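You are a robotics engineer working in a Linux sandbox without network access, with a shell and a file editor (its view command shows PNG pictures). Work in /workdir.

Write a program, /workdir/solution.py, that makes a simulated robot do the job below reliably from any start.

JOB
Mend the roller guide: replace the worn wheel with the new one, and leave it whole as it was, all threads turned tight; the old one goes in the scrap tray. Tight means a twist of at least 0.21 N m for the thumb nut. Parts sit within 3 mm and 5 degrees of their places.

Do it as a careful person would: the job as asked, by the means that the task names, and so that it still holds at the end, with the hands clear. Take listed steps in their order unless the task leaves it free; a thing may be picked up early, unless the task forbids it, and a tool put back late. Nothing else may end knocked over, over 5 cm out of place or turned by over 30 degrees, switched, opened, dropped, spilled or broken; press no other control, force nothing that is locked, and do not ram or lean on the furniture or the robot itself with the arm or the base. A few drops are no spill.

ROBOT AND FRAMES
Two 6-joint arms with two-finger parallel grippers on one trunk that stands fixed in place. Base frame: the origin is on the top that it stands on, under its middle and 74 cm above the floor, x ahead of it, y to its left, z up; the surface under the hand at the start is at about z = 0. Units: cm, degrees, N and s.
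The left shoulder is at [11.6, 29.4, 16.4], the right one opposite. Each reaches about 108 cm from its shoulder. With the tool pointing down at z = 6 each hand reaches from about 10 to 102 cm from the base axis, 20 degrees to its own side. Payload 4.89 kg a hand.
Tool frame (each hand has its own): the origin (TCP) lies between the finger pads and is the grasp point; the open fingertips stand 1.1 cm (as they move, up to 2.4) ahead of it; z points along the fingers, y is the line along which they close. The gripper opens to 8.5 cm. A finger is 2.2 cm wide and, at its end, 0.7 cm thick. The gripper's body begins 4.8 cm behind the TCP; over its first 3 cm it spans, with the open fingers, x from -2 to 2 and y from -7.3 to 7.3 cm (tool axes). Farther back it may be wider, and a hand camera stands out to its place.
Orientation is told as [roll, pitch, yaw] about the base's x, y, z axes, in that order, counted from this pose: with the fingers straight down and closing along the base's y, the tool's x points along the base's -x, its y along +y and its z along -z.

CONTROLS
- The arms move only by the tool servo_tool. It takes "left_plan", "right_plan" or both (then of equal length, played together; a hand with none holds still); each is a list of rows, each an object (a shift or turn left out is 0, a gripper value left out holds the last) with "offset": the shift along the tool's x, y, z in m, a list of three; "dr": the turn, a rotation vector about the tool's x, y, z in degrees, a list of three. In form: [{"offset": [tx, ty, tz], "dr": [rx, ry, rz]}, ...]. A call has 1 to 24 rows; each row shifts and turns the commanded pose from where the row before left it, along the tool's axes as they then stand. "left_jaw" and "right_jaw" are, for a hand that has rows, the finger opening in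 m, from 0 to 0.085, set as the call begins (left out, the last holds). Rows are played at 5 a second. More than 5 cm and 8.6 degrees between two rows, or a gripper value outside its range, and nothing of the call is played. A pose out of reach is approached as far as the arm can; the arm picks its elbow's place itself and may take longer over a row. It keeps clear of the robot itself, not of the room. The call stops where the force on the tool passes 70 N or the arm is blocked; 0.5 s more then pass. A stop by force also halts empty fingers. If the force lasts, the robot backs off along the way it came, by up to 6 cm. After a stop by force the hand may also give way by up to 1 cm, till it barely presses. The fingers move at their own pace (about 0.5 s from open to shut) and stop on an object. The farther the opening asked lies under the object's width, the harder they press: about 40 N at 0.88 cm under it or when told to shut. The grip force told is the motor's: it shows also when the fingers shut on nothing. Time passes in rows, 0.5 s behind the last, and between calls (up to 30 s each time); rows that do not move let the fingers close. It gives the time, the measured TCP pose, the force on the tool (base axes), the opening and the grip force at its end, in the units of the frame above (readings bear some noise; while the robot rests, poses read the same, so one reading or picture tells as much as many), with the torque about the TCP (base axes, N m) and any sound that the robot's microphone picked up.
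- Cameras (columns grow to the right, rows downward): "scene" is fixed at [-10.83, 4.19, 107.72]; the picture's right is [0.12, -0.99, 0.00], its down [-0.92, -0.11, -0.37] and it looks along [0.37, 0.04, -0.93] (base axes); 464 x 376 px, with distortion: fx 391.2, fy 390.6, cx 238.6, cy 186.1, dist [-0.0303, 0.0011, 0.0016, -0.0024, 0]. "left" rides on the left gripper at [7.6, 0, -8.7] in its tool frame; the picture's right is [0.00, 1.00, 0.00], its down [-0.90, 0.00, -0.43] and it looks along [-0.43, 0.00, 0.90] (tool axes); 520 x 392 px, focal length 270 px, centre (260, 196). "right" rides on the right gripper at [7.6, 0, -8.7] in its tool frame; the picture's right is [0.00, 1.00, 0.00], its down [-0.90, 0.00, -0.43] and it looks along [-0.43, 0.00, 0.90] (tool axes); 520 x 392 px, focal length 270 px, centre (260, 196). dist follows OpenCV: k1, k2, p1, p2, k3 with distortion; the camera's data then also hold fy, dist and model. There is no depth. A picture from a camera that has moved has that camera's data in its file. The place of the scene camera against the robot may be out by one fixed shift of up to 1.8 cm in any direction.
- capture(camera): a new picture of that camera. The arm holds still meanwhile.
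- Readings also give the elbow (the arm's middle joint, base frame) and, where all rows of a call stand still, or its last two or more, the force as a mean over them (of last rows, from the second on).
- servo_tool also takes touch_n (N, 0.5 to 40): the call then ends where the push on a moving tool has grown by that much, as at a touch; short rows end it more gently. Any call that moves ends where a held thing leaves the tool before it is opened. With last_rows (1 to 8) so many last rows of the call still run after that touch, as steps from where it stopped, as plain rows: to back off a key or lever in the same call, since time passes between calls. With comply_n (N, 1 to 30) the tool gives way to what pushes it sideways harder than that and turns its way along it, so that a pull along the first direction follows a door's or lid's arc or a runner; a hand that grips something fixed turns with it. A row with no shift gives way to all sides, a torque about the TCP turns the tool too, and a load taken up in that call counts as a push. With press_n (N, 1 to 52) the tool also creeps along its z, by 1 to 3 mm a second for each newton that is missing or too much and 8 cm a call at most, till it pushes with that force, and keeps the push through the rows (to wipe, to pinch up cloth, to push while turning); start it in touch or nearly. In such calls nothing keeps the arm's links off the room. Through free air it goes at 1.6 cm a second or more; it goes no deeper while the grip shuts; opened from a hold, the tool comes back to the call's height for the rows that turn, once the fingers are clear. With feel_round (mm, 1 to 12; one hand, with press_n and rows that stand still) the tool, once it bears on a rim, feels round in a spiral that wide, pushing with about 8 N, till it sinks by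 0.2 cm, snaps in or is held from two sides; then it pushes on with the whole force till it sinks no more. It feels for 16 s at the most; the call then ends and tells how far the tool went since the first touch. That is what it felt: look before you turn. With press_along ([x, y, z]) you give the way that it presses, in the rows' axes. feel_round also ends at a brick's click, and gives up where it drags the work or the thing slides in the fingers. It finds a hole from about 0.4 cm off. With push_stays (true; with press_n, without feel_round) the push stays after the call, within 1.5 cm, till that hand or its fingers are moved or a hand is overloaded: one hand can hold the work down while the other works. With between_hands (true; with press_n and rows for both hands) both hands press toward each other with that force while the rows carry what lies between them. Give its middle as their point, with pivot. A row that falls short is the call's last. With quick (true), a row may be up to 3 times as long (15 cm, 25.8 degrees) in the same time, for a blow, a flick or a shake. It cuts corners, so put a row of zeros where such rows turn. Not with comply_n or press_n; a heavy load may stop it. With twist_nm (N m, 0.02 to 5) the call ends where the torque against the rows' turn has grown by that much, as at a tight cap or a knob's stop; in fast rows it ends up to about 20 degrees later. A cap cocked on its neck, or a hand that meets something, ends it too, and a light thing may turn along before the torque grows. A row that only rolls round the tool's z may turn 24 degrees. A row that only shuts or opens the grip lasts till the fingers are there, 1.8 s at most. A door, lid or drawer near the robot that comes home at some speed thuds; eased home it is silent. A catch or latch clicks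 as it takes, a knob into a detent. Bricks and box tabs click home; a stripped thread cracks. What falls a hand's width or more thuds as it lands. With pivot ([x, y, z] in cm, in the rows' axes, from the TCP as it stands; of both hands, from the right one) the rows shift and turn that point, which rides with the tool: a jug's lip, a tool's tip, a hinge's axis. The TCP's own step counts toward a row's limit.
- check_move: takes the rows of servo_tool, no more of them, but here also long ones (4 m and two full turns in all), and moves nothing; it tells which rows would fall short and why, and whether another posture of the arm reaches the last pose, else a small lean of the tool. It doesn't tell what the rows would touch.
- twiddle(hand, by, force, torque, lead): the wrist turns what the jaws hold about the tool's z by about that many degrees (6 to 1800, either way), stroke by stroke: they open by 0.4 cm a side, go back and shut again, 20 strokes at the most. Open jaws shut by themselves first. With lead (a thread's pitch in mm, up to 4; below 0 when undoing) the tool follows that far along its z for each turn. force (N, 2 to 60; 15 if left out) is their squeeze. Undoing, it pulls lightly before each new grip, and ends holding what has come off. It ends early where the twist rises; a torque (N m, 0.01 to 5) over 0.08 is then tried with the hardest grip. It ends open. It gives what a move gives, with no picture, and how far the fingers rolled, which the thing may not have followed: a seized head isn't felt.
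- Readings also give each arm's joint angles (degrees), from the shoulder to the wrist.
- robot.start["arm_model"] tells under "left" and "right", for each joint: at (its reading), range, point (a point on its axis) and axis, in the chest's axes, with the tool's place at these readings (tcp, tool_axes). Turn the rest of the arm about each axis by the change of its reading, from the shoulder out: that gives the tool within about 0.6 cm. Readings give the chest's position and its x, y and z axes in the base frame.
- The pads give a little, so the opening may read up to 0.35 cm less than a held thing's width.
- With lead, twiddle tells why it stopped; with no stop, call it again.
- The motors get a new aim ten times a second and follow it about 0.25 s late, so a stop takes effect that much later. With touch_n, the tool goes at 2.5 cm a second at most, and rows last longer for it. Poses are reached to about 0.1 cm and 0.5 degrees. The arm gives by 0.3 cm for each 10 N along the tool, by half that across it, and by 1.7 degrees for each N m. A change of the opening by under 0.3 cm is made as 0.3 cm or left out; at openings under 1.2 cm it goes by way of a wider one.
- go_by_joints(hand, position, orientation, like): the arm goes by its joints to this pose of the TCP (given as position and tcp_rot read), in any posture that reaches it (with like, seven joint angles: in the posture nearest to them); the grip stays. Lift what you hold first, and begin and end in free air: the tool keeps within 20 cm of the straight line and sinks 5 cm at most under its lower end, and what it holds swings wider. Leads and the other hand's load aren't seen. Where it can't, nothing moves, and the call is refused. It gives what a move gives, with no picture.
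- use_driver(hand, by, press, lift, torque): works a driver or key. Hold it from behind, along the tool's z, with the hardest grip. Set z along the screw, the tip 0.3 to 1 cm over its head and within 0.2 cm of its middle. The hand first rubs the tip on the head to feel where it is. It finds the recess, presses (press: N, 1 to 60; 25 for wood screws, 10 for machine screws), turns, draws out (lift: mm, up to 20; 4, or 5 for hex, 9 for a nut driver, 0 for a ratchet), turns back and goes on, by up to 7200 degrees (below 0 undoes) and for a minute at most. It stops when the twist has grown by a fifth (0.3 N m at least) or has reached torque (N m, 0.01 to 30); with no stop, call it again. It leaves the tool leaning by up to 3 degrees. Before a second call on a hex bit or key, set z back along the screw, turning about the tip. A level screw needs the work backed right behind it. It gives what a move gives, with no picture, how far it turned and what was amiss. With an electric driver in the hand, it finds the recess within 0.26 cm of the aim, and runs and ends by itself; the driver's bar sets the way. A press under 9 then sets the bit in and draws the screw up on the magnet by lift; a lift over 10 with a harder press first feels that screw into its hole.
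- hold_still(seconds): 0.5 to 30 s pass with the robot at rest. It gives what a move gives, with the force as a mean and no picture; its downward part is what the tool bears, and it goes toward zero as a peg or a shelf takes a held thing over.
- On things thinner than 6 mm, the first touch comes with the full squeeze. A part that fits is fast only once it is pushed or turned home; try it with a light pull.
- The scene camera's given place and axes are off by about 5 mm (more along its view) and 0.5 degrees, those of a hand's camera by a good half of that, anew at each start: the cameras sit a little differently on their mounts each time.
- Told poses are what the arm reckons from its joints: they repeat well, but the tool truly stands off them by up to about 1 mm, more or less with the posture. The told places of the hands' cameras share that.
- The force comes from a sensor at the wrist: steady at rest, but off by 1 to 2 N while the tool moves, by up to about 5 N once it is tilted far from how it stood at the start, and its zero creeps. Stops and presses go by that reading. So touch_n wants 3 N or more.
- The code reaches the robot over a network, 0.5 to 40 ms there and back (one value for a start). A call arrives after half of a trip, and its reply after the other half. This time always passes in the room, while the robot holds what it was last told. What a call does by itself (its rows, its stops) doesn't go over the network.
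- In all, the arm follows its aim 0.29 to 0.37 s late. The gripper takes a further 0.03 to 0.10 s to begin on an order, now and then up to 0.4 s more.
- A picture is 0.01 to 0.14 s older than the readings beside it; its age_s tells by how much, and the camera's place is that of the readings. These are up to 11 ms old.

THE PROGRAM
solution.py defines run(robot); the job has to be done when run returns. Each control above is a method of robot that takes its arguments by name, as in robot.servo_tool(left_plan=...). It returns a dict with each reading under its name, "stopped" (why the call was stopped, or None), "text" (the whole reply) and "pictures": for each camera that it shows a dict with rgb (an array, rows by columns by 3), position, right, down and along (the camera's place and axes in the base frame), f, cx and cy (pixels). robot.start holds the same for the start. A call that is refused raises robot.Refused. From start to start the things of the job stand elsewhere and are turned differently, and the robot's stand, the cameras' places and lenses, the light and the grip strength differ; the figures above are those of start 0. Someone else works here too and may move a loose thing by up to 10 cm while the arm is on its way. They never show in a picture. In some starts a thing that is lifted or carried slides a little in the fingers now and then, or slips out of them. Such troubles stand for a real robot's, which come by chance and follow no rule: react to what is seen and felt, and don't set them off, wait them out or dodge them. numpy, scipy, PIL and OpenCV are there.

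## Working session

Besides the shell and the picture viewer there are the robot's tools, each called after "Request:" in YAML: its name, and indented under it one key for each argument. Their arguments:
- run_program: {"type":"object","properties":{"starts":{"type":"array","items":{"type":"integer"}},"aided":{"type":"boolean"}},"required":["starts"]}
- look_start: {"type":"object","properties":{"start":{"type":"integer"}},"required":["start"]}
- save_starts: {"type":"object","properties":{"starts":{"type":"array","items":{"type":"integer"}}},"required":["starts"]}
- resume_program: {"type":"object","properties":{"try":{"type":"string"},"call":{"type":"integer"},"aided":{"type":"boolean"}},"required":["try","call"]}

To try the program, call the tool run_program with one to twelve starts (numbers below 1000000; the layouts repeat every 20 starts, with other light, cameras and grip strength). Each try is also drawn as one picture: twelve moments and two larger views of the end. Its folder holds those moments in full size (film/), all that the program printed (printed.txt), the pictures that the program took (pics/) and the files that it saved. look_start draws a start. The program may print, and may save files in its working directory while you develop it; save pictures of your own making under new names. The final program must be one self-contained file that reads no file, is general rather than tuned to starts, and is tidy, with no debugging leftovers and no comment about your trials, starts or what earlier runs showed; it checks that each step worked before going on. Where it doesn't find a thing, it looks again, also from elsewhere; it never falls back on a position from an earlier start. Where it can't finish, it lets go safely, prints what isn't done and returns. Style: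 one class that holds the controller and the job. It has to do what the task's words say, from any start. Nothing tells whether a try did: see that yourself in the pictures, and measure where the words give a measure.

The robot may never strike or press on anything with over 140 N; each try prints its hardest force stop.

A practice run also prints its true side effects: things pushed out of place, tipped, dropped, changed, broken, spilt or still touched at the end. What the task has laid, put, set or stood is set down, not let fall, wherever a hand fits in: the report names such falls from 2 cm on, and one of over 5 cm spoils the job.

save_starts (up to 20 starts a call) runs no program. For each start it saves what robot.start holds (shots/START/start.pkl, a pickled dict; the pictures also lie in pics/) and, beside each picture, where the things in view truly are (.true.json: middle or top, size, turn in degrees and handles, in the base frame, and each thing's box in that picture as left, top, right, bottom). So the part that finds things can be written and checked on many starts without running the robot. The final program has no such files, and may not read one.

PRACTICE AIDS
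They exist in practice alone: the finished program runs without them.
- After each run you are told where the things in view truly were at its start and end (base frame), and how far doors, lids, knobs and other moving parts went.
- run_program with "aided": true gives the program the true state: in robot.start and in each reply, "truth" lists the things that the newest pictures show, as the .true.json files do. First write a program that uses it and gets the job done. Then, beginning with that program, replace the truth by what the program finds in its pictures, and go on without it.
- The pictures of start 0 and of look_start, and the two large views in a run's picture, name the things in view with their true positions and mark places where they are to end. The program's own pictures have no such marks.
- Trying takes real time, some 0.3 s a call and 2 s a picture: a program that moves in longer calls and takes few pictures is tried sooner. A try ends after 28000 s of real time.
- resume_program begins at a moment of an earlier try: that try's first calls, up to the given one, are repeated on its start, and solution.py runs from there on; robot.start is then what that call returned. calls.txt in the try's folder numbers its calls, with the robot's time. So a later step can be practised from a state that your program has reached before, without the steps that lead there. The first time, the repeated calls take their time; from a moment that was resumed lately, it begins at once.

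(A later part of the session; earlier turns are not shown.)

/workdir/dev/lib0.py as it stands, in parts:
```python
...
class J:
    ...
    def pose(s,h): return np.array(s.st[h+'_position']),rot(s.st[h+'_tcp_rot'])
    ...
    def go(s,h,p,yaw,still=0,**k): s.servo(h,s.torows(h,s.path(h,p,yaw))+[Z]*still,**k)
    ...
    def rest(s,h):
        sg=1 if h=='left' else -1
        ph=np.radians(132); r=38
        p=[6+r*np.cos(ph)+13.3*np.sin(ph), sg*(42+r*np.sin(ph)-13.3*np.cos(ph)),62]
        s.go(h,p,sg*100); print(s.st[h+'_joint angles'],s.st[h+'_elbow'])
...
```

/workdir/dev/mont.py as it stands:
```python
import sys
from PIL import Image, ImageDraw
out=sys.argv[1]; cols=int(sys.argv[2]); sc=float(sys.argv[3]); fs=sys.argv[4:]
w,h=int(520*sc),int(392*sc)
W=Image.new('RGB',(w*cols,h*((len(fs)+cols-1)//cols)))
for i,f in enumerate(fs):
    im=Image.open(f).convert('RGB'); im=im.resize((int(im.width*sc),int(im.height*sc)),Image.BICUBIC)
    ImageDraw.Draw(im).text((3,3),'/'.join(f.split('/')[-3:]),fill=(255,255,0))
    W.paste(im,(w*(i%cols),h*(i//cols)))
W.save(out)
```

View /workdir/dev/m.png

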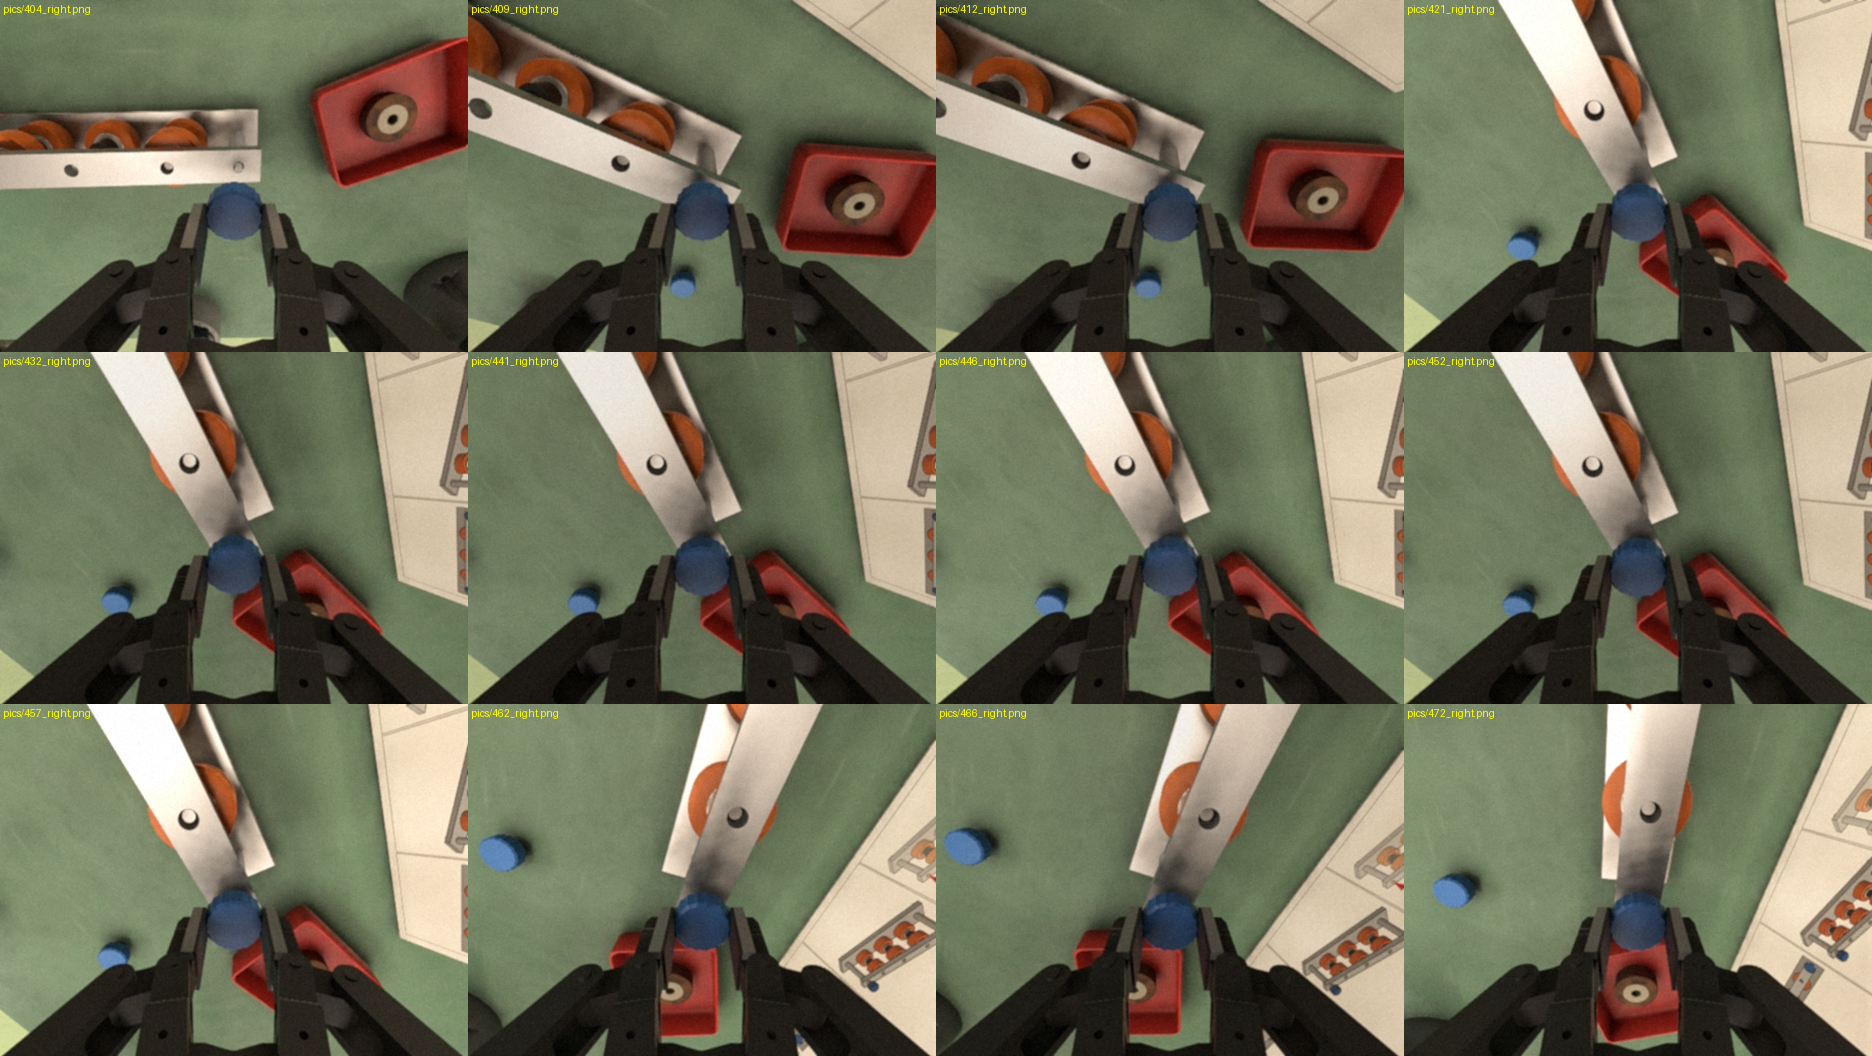

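```bash
cd /workdir; ls; ls dev runs; cat dev/lib0.py
```

```text
dev
pics
runs
shots
solution.py
start0
dev:
all0.png
all1.png
lib0.py
m.png
m2.png
mont.py
s0.png

runs:
002_start1
003_start1
004_start0
004_start14
004_start15
004_start19
005_start7
006_start7
007_start7
import numpy as np, time, pickle
from scipy.spatial.transform import Rotation as Rot
R0=np.diag([-1.,1,-1])
def rot(rpy): return Rot.from_euler('xyz',rpy,degrees=True).as_matrix()@R0
def yw(a): return rot([0,0,a])
Z={'offset':[0,0,0],'dr':[0,0,0]}
class J:
    def __init__(s,robot):
        s.r=robot; s.st=robot.start; s.t0=time.time()
    def pose(s,h): return np.array(s.st[h+'_position']),rot(s.st[h+'_tcp_rot'])
    def rows(s,h,p,R,step=4.,frm=None):
        p0,Ra=frm or s.pose(h); p=np.array(p,float)
        rv=Rot.from_matrix(Ra.T@R).as_rotvec(degrees=True)
        n=int(max(1,np.ceil(np.linalg.norm(p-p0)/step),np.ceil(np.linalg.norm(rv)/8)))
        out=[];Rc=Ra
        for i in range(n):
            out.append({'offset':list(Rc.T@(p-p0)/n/100),'dr':list(rv/n)})
            Rc=Rc@Rot.from_rotvec(rv/n,degrees=True).as_matrix()
        return out
    def show(s,h,tag=''):
        st=s.st
        known=('time_s','left','right','chest')
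        extra=[l[:200] for l in st['text'].split('\n') if not l.startswith(known) and 'as much as was asked' not in l]
        print(st['time_s'],tag if tag!='servo' else '',st[h+'_position'],st[h+'_tcp_rot'],'F',st.get(h+'_mean force') or st[h+'_contact_force'],'T',st[h+'_wrist_torque'],'w',st[h+'_gripper_width'],st[h+'_gripper_force'],'STOP' if st['stopped'] else '',extra or '',flush=True)
    def servo(s,h,rows,jaw=None,**k):
        if jaw is not None: k[h+'_jaw']=jaw/100
        while rows:
            s.st=s.r.servo_tool(**{h+'_plan':rows[:24]},**k); rows=rows[24:]
        s.show(h,'servo')
    def move(s,h,p,R,step=4.,still=0,**k):
        s.servo(h,s.rows(h,p,R,step)+[Z]*still,**k)
    def grip(s,h,w): s.servo(h,[Z]*3,jaw=w)
    def hold(s,h,t=0.5):
        s.st=s.r.hold_still(seconds=t); s.show(h,'hold')
    def tw(s,h,**k):
        s.st=s.r.twiddle(hand=h,**k); s.show(h,'twiddle %s'%k)
    def cap(s,c,names=()):
        r=s.r.capture(camera=c)
        for t in r.get('truth',[]):
            if t['name'] in names: print('   ',t['name'],t.get('centre'),t['yaw'],t.get('tilt'))
        return r
    # polar travel
    def uyaw(s,h):
        q=s.st[h+'_joint angles']; g=(q[0]-q[6]) if h=='right' else (q[6]-q[0])
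        R=s.pose(h)[1]@R0; y=np.degrees(np.arctan2(R[1,0],R[0,0]))
        return y+360*round((g-y)/360)
    def path(s,h,p,yaw,frm=None,step=4.5,astep=8.):
        b=np.array([6,42. if h=='left' else -42.])
        p0,y0=frm or (s.pose(h)[0],s.uyaw(h))
        def pol(p,y): d=np.array(p[:2])-b; return np.array([np.hypot(*d),np.arctan2(d[1],d[0]),p[2],y])
        a,c=pol(p0,y0),pol(p,yaw)
        L=np.linalg.norm([c[0]-a[0],(c[1]-a[1])*max(a[0],c[0]),c[2]-a[2]])
        n=int(max(1,np.ceil(L/step),np.ceil(abs(c[3]-a[3])/astep)))
        out=[]
        for t in np.linspace(0,1,n+1)[1:]:
            v=a+(c-a)*t; out.append((np.array([b[0]+v[0]*np.cos(v[1]),b[1]+v[0]*np.sin(v[1]),v[2]]),yw(v[3])))
        return out
    def torows(s,h,poses):
        p0,Ra=s.pose(h); rows=[]
        for p,R in poses:
            rows.append({'offset':list(Ra.T@(p-p0)/100),'dr':list(Rot.from_matrix(Ra.T@R).as_rotvec(degrees=True))}); p0,Ra=p,R
        return rows
    def go(s,h,p,yaw,still=0,**k): s.servo(h,s.torows(h,s.path(h,p,yaw))+[Z]*still,**k)
    def chk(s,h,pts):
        frm=None; poses=[]
        for p,y in pts:
            poses+=s.path(h,p,y,frm,step=25,astep=60); frm=(np.array(p,float),y)
        try: return s.r.check_move(**{h+'_plan':s.torows(h,poses)})['text'].replace('\n',' | ')+' (%d)'%len(poses)
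        except s.r.Refused as e: return 'REF '+str(e)
    def rest(s,h):
        sg=1 if h=='left' else -1
        ph=np.radians(132); r=38
        p=[6+r*np.cos(ph)+13.3*np.sin(ph), sg*(42+r*np.sin(ph)-13.3*np.cos(ph)),62]
        s.go(h,p,sg*100); print(s.st[h+'_joint angles'],s.st[h+'_elbow'])
    def dz(s,h,d,n=1,still=0,**k):
        s.servo(h,[{'offset':[0,0,-d/n/100]}]*n+[Z]*still,**k)
    def roll(s,h,a,pitch=0,extra=0,still=0,step=23.9,**k):
        n=int(np.ceil(abs(a)/step))
        s.servo(h,[{'offset':[0,0,(pitch*a/360+extra)/n/100],'dr':[0,0,a/n]}]*n+[Z]*still,**k)
```

```bash
cd /workdir; ls runs/005_start7 runs/005_start7/pics | head -120; cat runs/005_start7/pics/$(ls runs/005_start7/pics | grep json | sed -n 5p); ls shots/0 shots/0/pics; cat shots/0/pics/*right*.true.json | head -150
```

```text
runs/005_start7:
calls.txt
film
film.png
pics
printed.txt
solution.py

runs/005_start7/pics:
000_left.json
000_left.png
000_right.json
000_right.png
000_scene.json
000_scene.png
034_right.json
034_right.png
036_right.json
036_right.png
039_right.json
039_right.png
041_right.json
041_right.png
045_right.json
045_right.png
047_right.json
047_right.png
078_right.json
078_right.png
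087_right.json
087_right.png
096_right.json
096_right.png
105_right.json
105_right.png
108_right.json
108_right.png
111_right.json
111_right.png
116_right.json
116_right.png
121_right.json
121_right.png
123_right.json
123_right.png
151_right.json
151_right.png
159_right.json
159_right.png
167_right.json
167_right.png
175_right.json
175_right.png
178_right.json
178_right.png
181_right.json
181_right.png
186_right.json
186_right.png
189_right.json
189_right.png
191_right.json
191_right.png
193_right.json
193_right.png
195_right.json
195_right.png
197_right.json
197_right.png
201_right.json
201_right.png
204_right.json
204_right.png
208_right.json
208_right.png
211_right.json
211_right.png
214_right.json
214_right.png
216_right.json
216_right.png
219_right.json
219_right.png
222_right.json
222_right.png
227_right.json
227_right.png
230_right.json
230_right.png
232_right.json
232_right.png
234_right.json
234_right.png
237_right.json
237_right.png
241_right.json
241_right.png
245_right.json
245_right.png
248_right.json
248_right.png
250_right.json
250_right.png
252_right.json
252_right.png
256_right.json
256_right.png
259_right.json
259_right.png
263_right.json
263_right.png
266_right.json
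266_right.png
269_right.json
269_right.png
271_right.json
271_right.png
273_right.json
273_right.png
275_right.json
{"position": [23.81, 4.93, 29.67], "right": [-0.0041, 1.0, 0.0036], "down": [0.9037, 0.0022, 0.428], "along": [0.428, 0.005, -0.9037], "f": 269.9, "cx": 260.0, "cy": 196.0, "age_s": 0.052}shots/0:
pics
start.pkl

shots/0/pics:
000_left.json
000_left.png
000_left.true.json
000_right.json
000_right.png
000_right.true.json
000_scene.json
000_scene.png
000_scene.true.json
{"time_s": 0.0, "things": [{"name": "wheel", "centre": [26.5, 17.4, 3.0], "size": [5.2, 5.2, 2.2], "yaw": -90.0, "tilt": 0, "foot_top_z": [1.9, 4.1]}, {"name": "wheel", "centre": [26.5, 17.4, 7.0], "size": [5.2, 5.2, 2.2], "yaw": -90.0, "tilt": 0, "foot_top_z": [5.9, 8.1]}, {"name": "wheel", "centre": [26.5, 10.0, 7.0], "size": [5.2, 5.2, 2.2], "yaw": -90.0, "tilt": 0, "foot_top_z": [5.9, 8.1]}, {"name": "wheel", "centre": [26.5, 2.6, 3.0], "size": [5.2, 5.2, 2.2], "yaw": -90.0, "tilt": 0, "foot_top_z": [1.9, 4.1]}, {"name": "wheel", "centre": [26.5, 2.6, 7.0], "size": [5.2, 5.2, 2.2], "yaw": -90.0, "tilt": 0, "foot_top_z": [5.9, 8.1]}, {"name": "tie bar", "centre": [26.5, 10.0, 8.8], "size": [30.0, 2.8, 1.2], "yaw": -90.0, "tilt": 0, "foot_top_z": [8.2, 9.4]}, {"name": "thumb nut", "centre": [26.5, 23.2, 10.6], "size": [3.1, 3.1, 2.4], "yaw": -90.0, "tilt": 0, "foot_top_z": [9.4, 11.8]}, {"name": "thumb nut", "centre": [26.5, -3.2, 10.6], "size": [3.1, 3.1, 2.4], "yaw": -90.0, "tilt": 0, "foot_top_z": [9.4, 11.8]}, {"name": "worn wheel", "centre": [26.5, 10.0, 3.0], "size": [5.2, 5.2, 2.2], "yaw": -90.0, "tilt": 0, "foot_top_z": [1.9, 4.1]}, {"name": "scrap", "top": [19.8, -21.6, 0.4], "size": [13.4, 10.4], "yaw": -93.0}, {"name": "leaflet", "centre": [48.3, 18.3, 13.3], "size": [42.0, 19.3,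 26.5], "yaw": -75.0, "tilt": 0, "foot_top_z": [0.0, 26.5], "box": [275, 0, 520, 259]}, {"name": "guide base", "centre": [26.5, 10.0, 5.1], "size": [31.0, 6.4, 10.2], "yaw": -90.0, "tilt": 0, "foot_top_z": [0.0, 10.2]}]}
```

```bash
cd /workdir; python dev/mont.py dev/m.png 3 1 runs/005_start7/pics/{034,036,039,041,045,047}_right.png; cat runs/005_start7/solution.py | sed -n 80,200p; python -c "
import pickle
s=pickle.load(open('shots/0/start.pkl','rb'))
print(s.keys()); print(s['arm_model']); print(s['pictures'].keys()); print({k:v for k,v in s['pictures']['right'].items() if k!='rgb'})
print(s['text'])
"
```

```text
def run(robot):
    j=J(robot)
    for h in ('left','right'):
        p=j.pose(h)[0]; j.go(h,[p[0],p[1],42],0)
    j.rest('left')
    h='right'; gx,gy=31.5,5
    j.go(h,[gx,gy,42],0)
    for p in [(17.5,32.6),(12.9,27.8),(21.6,28.9),(28.5,33.6),(35,40)]:
        for y in (0,45,90,135,180):
            print('right',p,y,j.chk('right',[([p[0],p[1],25],y),([p[0],p[1],2.6],y)])[:120])
    for y,dx in ((-90,0),(0,0),(90,0),(180,0)):
        j.go(h,[gx,gy,21],y,still=2); j.cap(h)
    def undo(y,park):
        j.go(h,[gx,y,17],-110,still=2,jaw=4.6); j.cap(h)
        j.go(h,[gx,y,12.66],-110,still=2); j.cap(h)
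        for k in range(9):
            j.servo(h,[Z]*2,jaw=2.5)
            if k==0:
                j.roll(h,-30,pitch=0.125,step=5); j.roll(h,-290,pitch=0.125,still=3)
            else: j.roll(h,-320,pitch=0.125,still=3)
            f0=j.st[h+'_mean force'][2]
            j.dz(h,0.2,still=3); f1=j.st[h+'_mean force'][2]
            if k>=3: j.cap(h,['thumb nut'])
            if f1-f0>-1.5 and f1>-2.5: break
            j.dz(h,-0.2)
            j.servo(h,[Z]*1,jaw=4.2)
            j.roll(h,320)
        j.dz(h,3,2); j.go(h,[gx,y,18],180,still=2); j.cap(h)
        j.go(h,[park[0],park[1],18],180)
        j.go(h,[park[0],park[1],4.2],180,still=2); j.cap(h)
        j.dz(h,-1.5,6,touch_n=4)
        j.servo(h,[Z]*2,jaw=4.6); j.dz(h,5,2); j.cap(h,['thumb nut']); j.dz(h,10,3)
    undo(gy-13.2,(22,-15))
    undo(gy+13.2,(15,-13))
    j.go(h,[gx,gy,21],180,still=2); j.cap(h)
    j.go(h,[gx,gy,21],90,still=2,jaw=5); j.cap(h)
    def take(x,y,z,w,open_,name):
        j.go(h,[x,y,max(z+5,16)],90,jaw=open_,still=2); j.cap(h)
        j.go(h,[x,y,z],90,still=2); j.cap(h)
        j.servo(h,[Z]*3,jaw=w-0.7); j.cap(h)
        j.dz(h,2,6,still=3); j.go(h,[x,y,18],90,still=3); j.cap(h,[name])
    def put(x,y,z,open_,name,yaw=90):
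        j.go(h,[x,y,18],yaw); j.go(h,[x,y,z+0.8],yaw,still=2); j.cap(h)
        j.dz(h,-1.5,6,touch_n=4)
        j.servo(h,[Z]*2,jaw=open_); j.dz(h,5,2); j.cap(h,[name]); j.dz(h,10,3)
    take(gx,gy,10.8,2.8,5,'tie bar'); put(20.5,7,2.6,5,'tie bar')
    take(gx,gy,5.9+2.87,5.2,7,'wheel'); put(13,15,2.87,7,'wheel',180)
    take(gx,gy,7.02,2.2,4,'black spacer'); put(14,-4,2.92,4,'black spacer',180)
    take(gx,gy,1.9+2.87,5.2,7,'worn wheel'); put(33.4,-24.2,3.3,6.4,'worn wheel',90)
    for y in (180,90,0):
        j.go(h,[gx,gy,21],y,still=2,jaw=8.5); j.cap(h)
    j.go(h,[gx,gy,13],0,still=2,jaw=8.5); j.cap(h)
    j.go(h,[gx,gy-13.2,13],0,still=2,jaw=8.5); j.cap(h)
    j.go(h,[gx,gy,21],90,still=2,jaw=8.5)
dict_keys(['stopped', 'text', 'time_s', 'left_position', 'left_tcp_rot', 'left_contact_force', 'left_wrist_torque', 'left_gripper_width', 'left_gripper_force', 'left_joint angles', 'left_elbow', 'right_position', 'right_tcp_rot', 'right_contact_force', 'right_wrist_torque', 'right_gripper_width', 'right_gripper_force', 'right_joint angles', 'right_elbow', 'chest position', 'chest axes', 'pictures', 'arm_model'])
{'left': {'at': [-23.84, 0.54, 0.0, 99.08, 99.61, 89.99, -23.84], 'range': [[-170.0, 170.0], [-95.0, 112.0], [0.0, 0.0], [2.0, 164.0], [-66.0, 273.0], [-170.0, 170.0], [-175.0, 175.0]], 'point': [[6.0, 42.0, 0.0], [11.58, 29.38, 0.0], [11.58, 29.38, 0.0], [6.65, 41.52, 42.5], [42.0, 57.14, 35.95], [47.14, 45.52, 35.95], [56.28, 49.56, 25.95]], 'axis': [[0.0, 0.0, -1.0], [-0.4041, 0.9147, 0.0], [0.0, 0.0, 0.0], [-0.4041, 0.9147, 0.0], [0.4041, -0.9147, 0.0], [0.9147, 0.4041, -0.0003], [0.0002, 0.0003, 1.0]], 'slides': [False, False, False, False, False, False, False], 'tcp': [56.28, 49.56, 11.74], 'tool_axes': [[-1.0, 0.0, 0.0002], [0.0, 1.0, -0.0003], [-0.0002, -0.0003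, -1.0]]}, 'right': {'at': [22.8, 14.16, 0.0, 79.3, 93.47, 89.99, 22.78], 'range': [[-170.0, 170.0], [-95.0, 112.0], [0.0, 0.0], [2.0, 164.0], [-66.0, 273.0], [-170.0, 170.0], [-175.0, 175.0]], 'point': [[6.0, -42.0, 0.0], [0.65, -29.28, 0.0], [0.65, -29.28, 0.0], [15.31, -37.32, 41.21], [51.38, -22.16, 38.84], [46.46, -10.45, 38.84], [55.68, -6.58, 28.85]], 'axis': [[0.0, 0.0, 1.0], [-0.3876, 0.9218, 0.0], [0.0, 0.0, 0.0], [-0.3876, 0.9218, 0.0], [0.3876, -0.9218, 0.0], [-0.9218, -0.3876, -0.0002], [0.0001, 0.0002, -1.0]], 'slides': [False, False, False, False, False, False, False], 'tcp': [55.68, -6.57, 14.64], 'tool_axes': [[-1.0, -0.0003, -0.0001], [-0.0003, 1.0, 0.0002], [0.0001, 0.0002, -1.0]]}}
dict_keys(['scene', 'right', 'left'])
{'position': array([48.02, -6.62, 39.73]), 'right': array([-2.0e-04,  1.0e+00,  1.8e-03]), 'down': array([ 9.026e-01, -6.000e-04,  4.306e-01]), 'along': array([ 0.4306,  0.0018, -0.9026]), 'f': 269.9, 'cx': 260.0, 'cy': 196.0, 'age_s': 0.023}
time_s: 0.0
left_position: [56.29, 49.55, 28.13]
left_tcp_rot: [0.0, 0.0, 0.0]
left_contact_force: [0.0, 0.0, 0.0]
left_wrist_torque: [0.0, 0.0, 0.0]
left_gripper_width: 8.51
left_gripper_force: 0.1
left_joint angles: [-23.8, 0.5, 0.0, 99.1, 99.6, 90.0, -23.8]
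left_elbow: [6.68, 41.5, 58.89]
right_position: [55.68, -6.57, 31.06]
right_tcp_rot: [0.0, 0.0, 0.0]
right_contact_force: [0.0, 0.0, 0.0]
right_wrist_torque: [0.0, 0.0, 0.0]
right_gripper_width: 8.51
right_gripper_force: 0.1
right_joint angles: [22.8, 14.2, 0.0, 79.3, 93.5, 90.0, 22.8]
right_elbow: [15.31, -37.32, 57.58]
chest position: [0.0, 0.03, 16.42]
chest axes: [[1.0, 0.0, 0.0], [0.0, 1.0, 0.0], [0.0, 0.0, 1.0]]
```

View /workdir/dev/m.png

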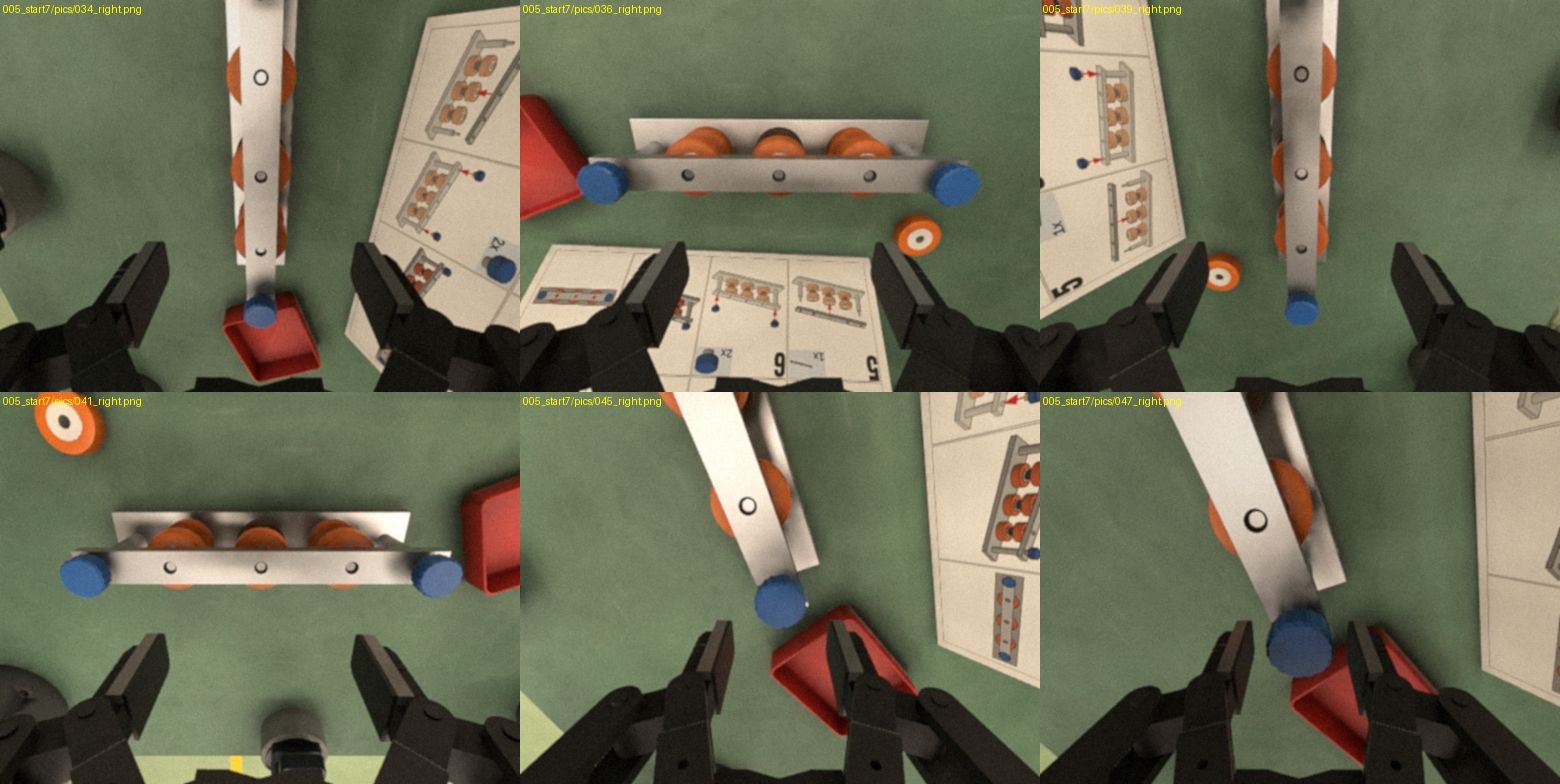

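```bash
cd /workdir; ls runs/005_start7/pics/*.png | xargs -n1 basename | tr '\n' ' '; python dev/mont.py dev/m.png 4 0.75 runs/005_start7/pics/{108,111,116,121,123,191,193,195,197,201,204,208,211,214,216,219}_right.png;  python dev/mont.py dev/m2.png 4 0.75 runs/005_start7/pics/{222,227,230,232,234,237,241,248,250,252,256,259,263,266,269,271}_right.png
```

```text
000_left.png 000_right.png 000_scene.png 034_right.png 036_right.png 039_right.png 041_right.png 045_right.png 047_right.png 078_right.png 087_right.png 096_right.png 105_right.png 108_right.png 111_right.png 116_right.png 121_right.png 123_right.png 151_right.png 159_right.png 167_right.png 175_right.png 178_right.png 181_right.png 186_right.png 189_right.png 191_right.png 193_right.png 195_right.png 197_right.png 201_right.png 204_right.png 208_right.png 211_right.png 214_right.png 216_right.png 219_right.png 222_right.png 227_right.png 230_right.png 232_right.png 234_right.png 237_right.png 241_right.png 245_right.png 248_right.png 250_right.png 252_right.png 256_right.png 259_right.png 263_right.png 266_right.png 269_right.png 271_right.png 273_right.png 275_right.png 
```

View /workdir/dev/m.png

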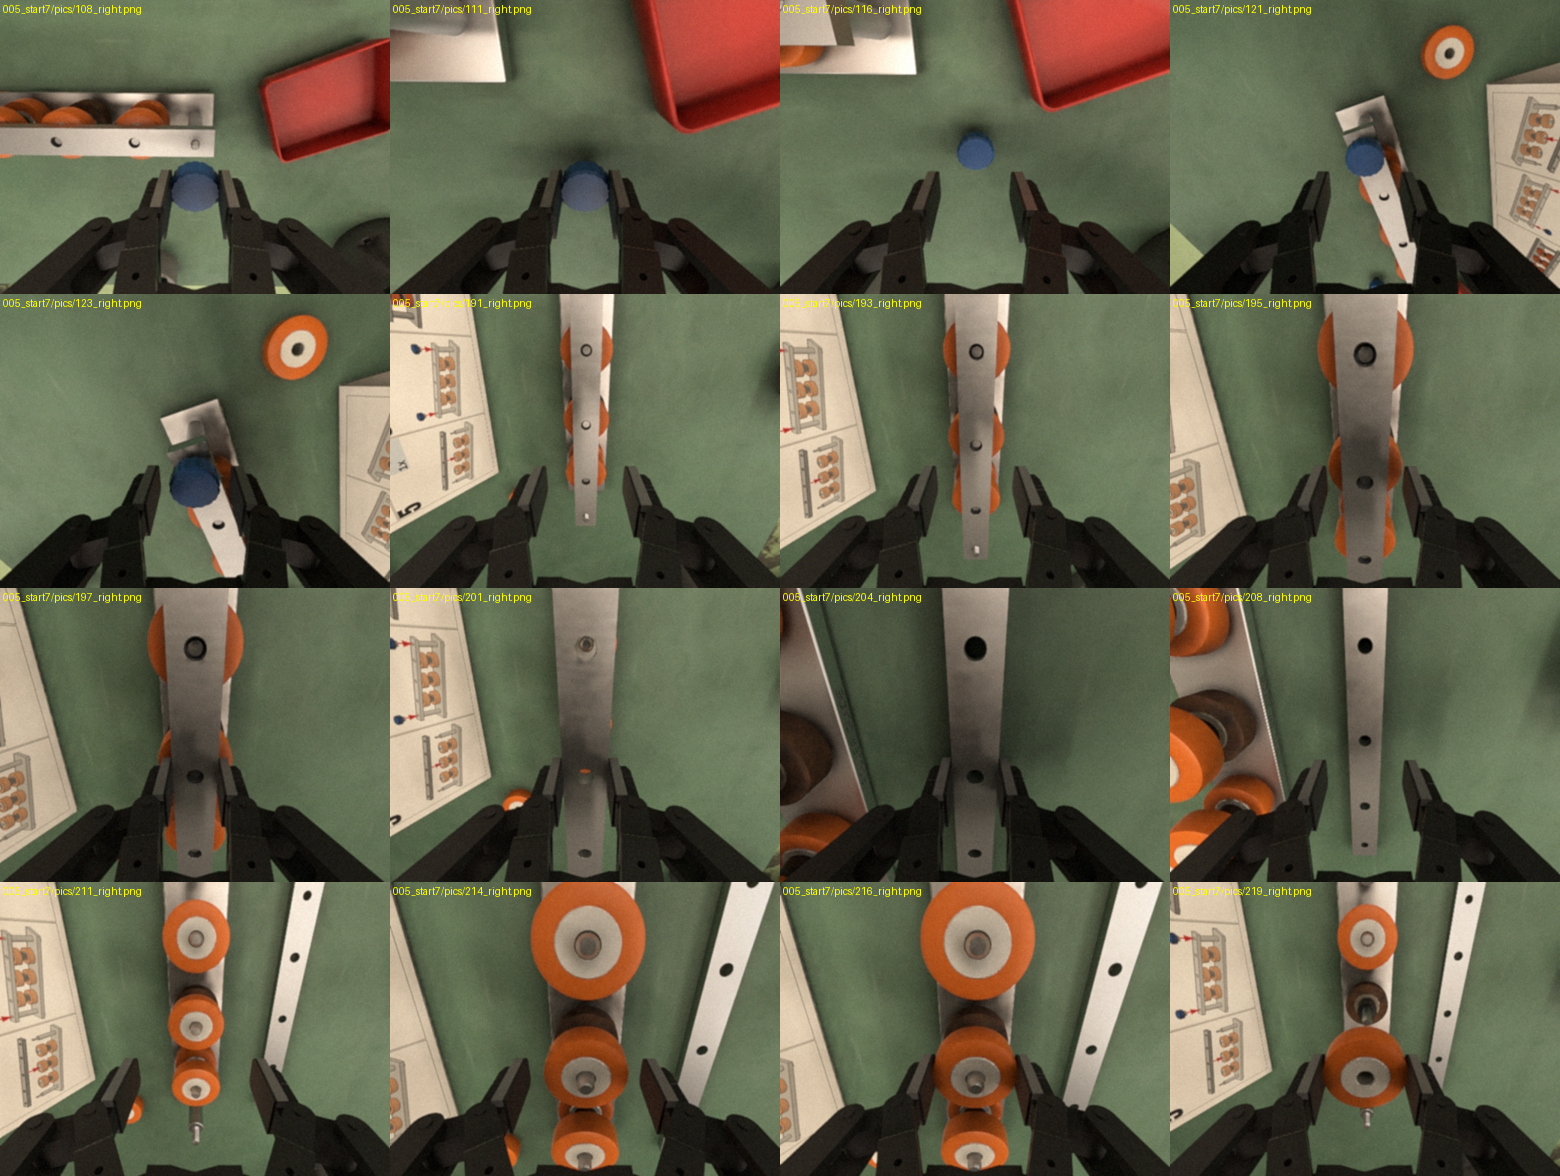

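View /workdir/dev/m2.png

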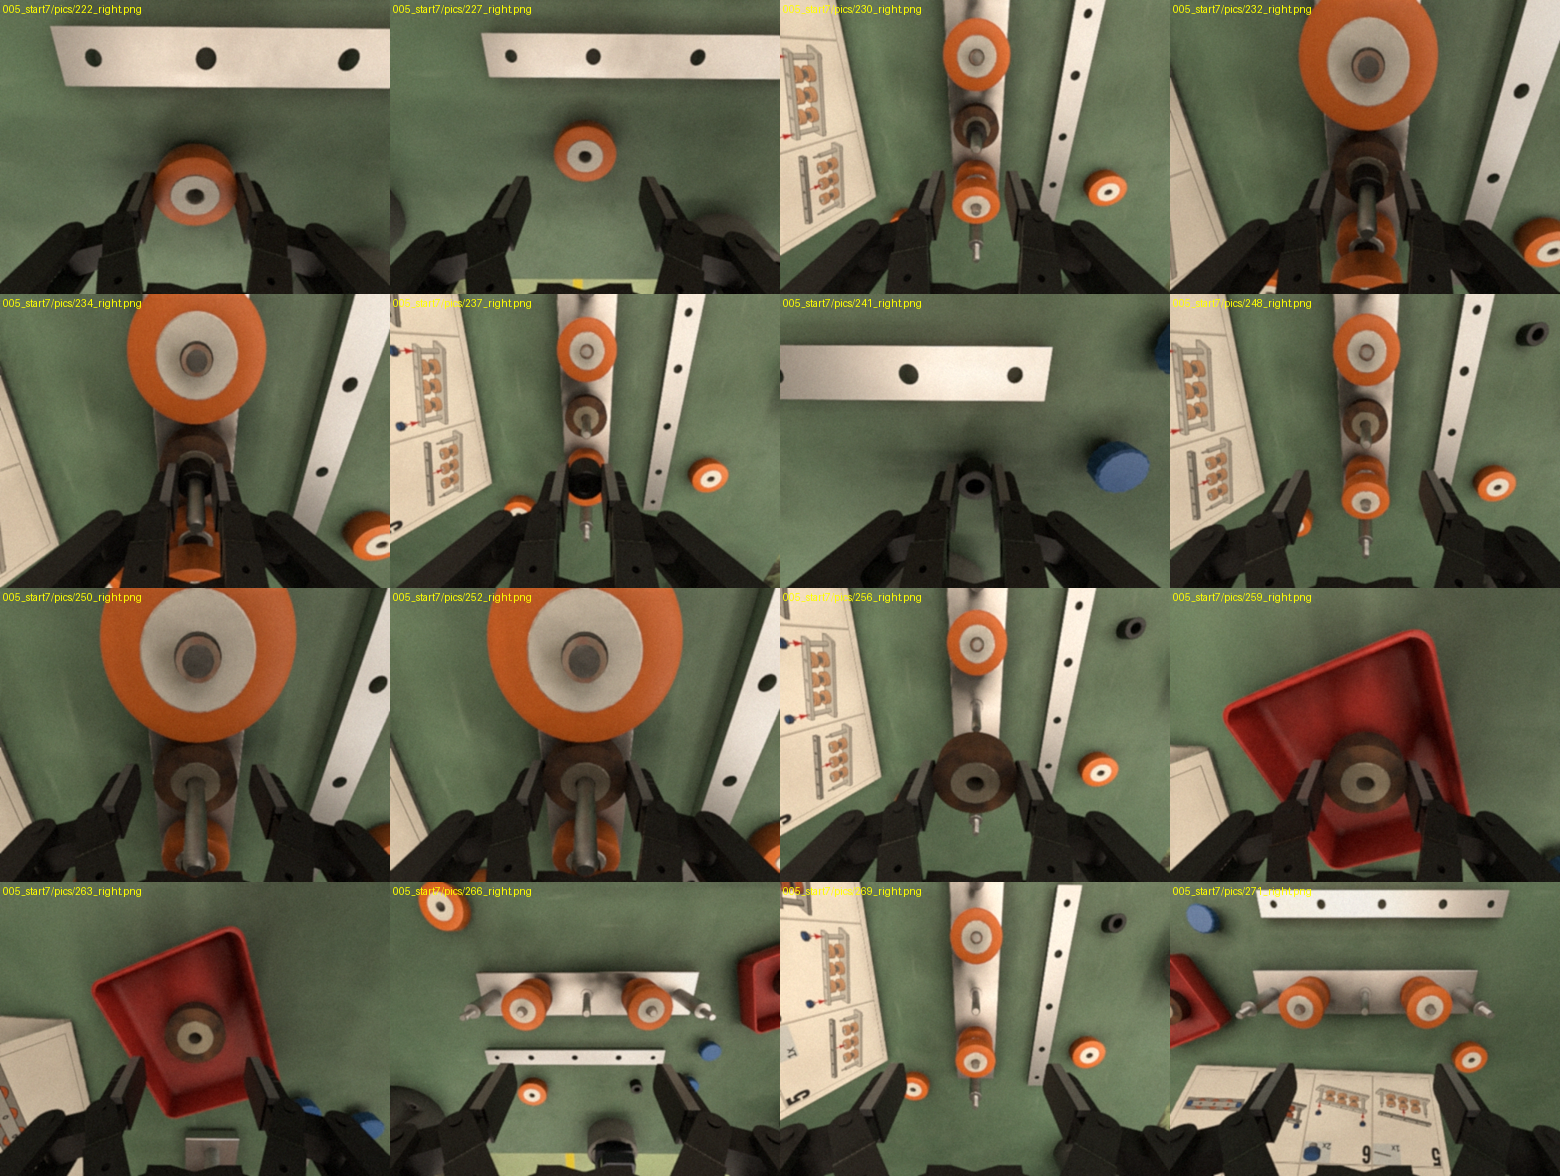

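```bash
cd /workdir; python - <<'E'
import json,numpy as np,glob
for n in range(20):
    T={}
    for f in glob.glob(f'shots/{n}/pics/*.true.json'):
        for t in json.load(open(f))['things']: T[t['name']]=t
    g=T['guide base']['centre']; w=T.get('new wheel',{}).get('centre'); s=T.get('scrap',{}); l=T['leaflet']
    a=np.radians(l['yaw']); u=np.array([np.cos(a),np.sin(a)]); v=np.array([-u[1],u[0]])
    c=np.array(l['centre'][:2]); cs=[c-9.65*v+k*21*u for k in(-1,1)]
    rr=lambda p,y: round(float(np.hypot(p[0]-6,p[1]-y)),1)
    print(n,g[:2],'wheel',w and w[:2],w and (rr(w,-42),rr(w,42)),'tray',s.get('top',[0,0])[:2],s.get('yaw'),rr(s.get('top',[0,0]),-42),'leaf',np.round(cs,0).tolist())
E
cat > /tmp/run.py <<'E'
def run(robot):
    j=J(robot); j.show=lambda *a,**k:None
    for h in ('left','right'):
        p=j.pose(h)[0]; j.go(h,[p[0],p[1],42],0)
    j.rest('left')
    h='right'; T={}
    def cap():
        r=robot.capture(camera=h)
        for t in r['truth']: T[t['name']]=t
    for p,y in (((33,5,42),0),((28,5,40),180)):
        j.go(h,p,y,still=1); cap()
    gx,gy=T['guide base']['centre'][:2]
    j.go(h,[gx,gy,34],180)
    for y in (180,90,0,-90):
        j.go(h,[gx,gy,21],y,still=1); cap()
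    j.go(h,[gx,gy-13.2,17],-90,still=1,jaw=4.6); cap()
    j.go(h,[gx,gy+13.2,17],90,still=1); cap()
    j.go(h,[gx,gy,34],90,jaw=7)
    w=T['new wheel']['centre']
    if w[0]<38:
        j.go(h,[w[0],w[1],34],90); j.go(h,[w[0],w[1],17],90,still=1); cap()
E
cat dev/lib0.py /tmp/run.py > solution.py
```

```text
0 [26.5, 10.0] wheel None None tray [19.8, -21.6] -93.0 24.6 leaf [[34.0, 36.0], [44.0, -4.0]]Traceback (most recent call last):
  File "<stdin>", line 6, in <module>
KeyError: 'guide base'
```

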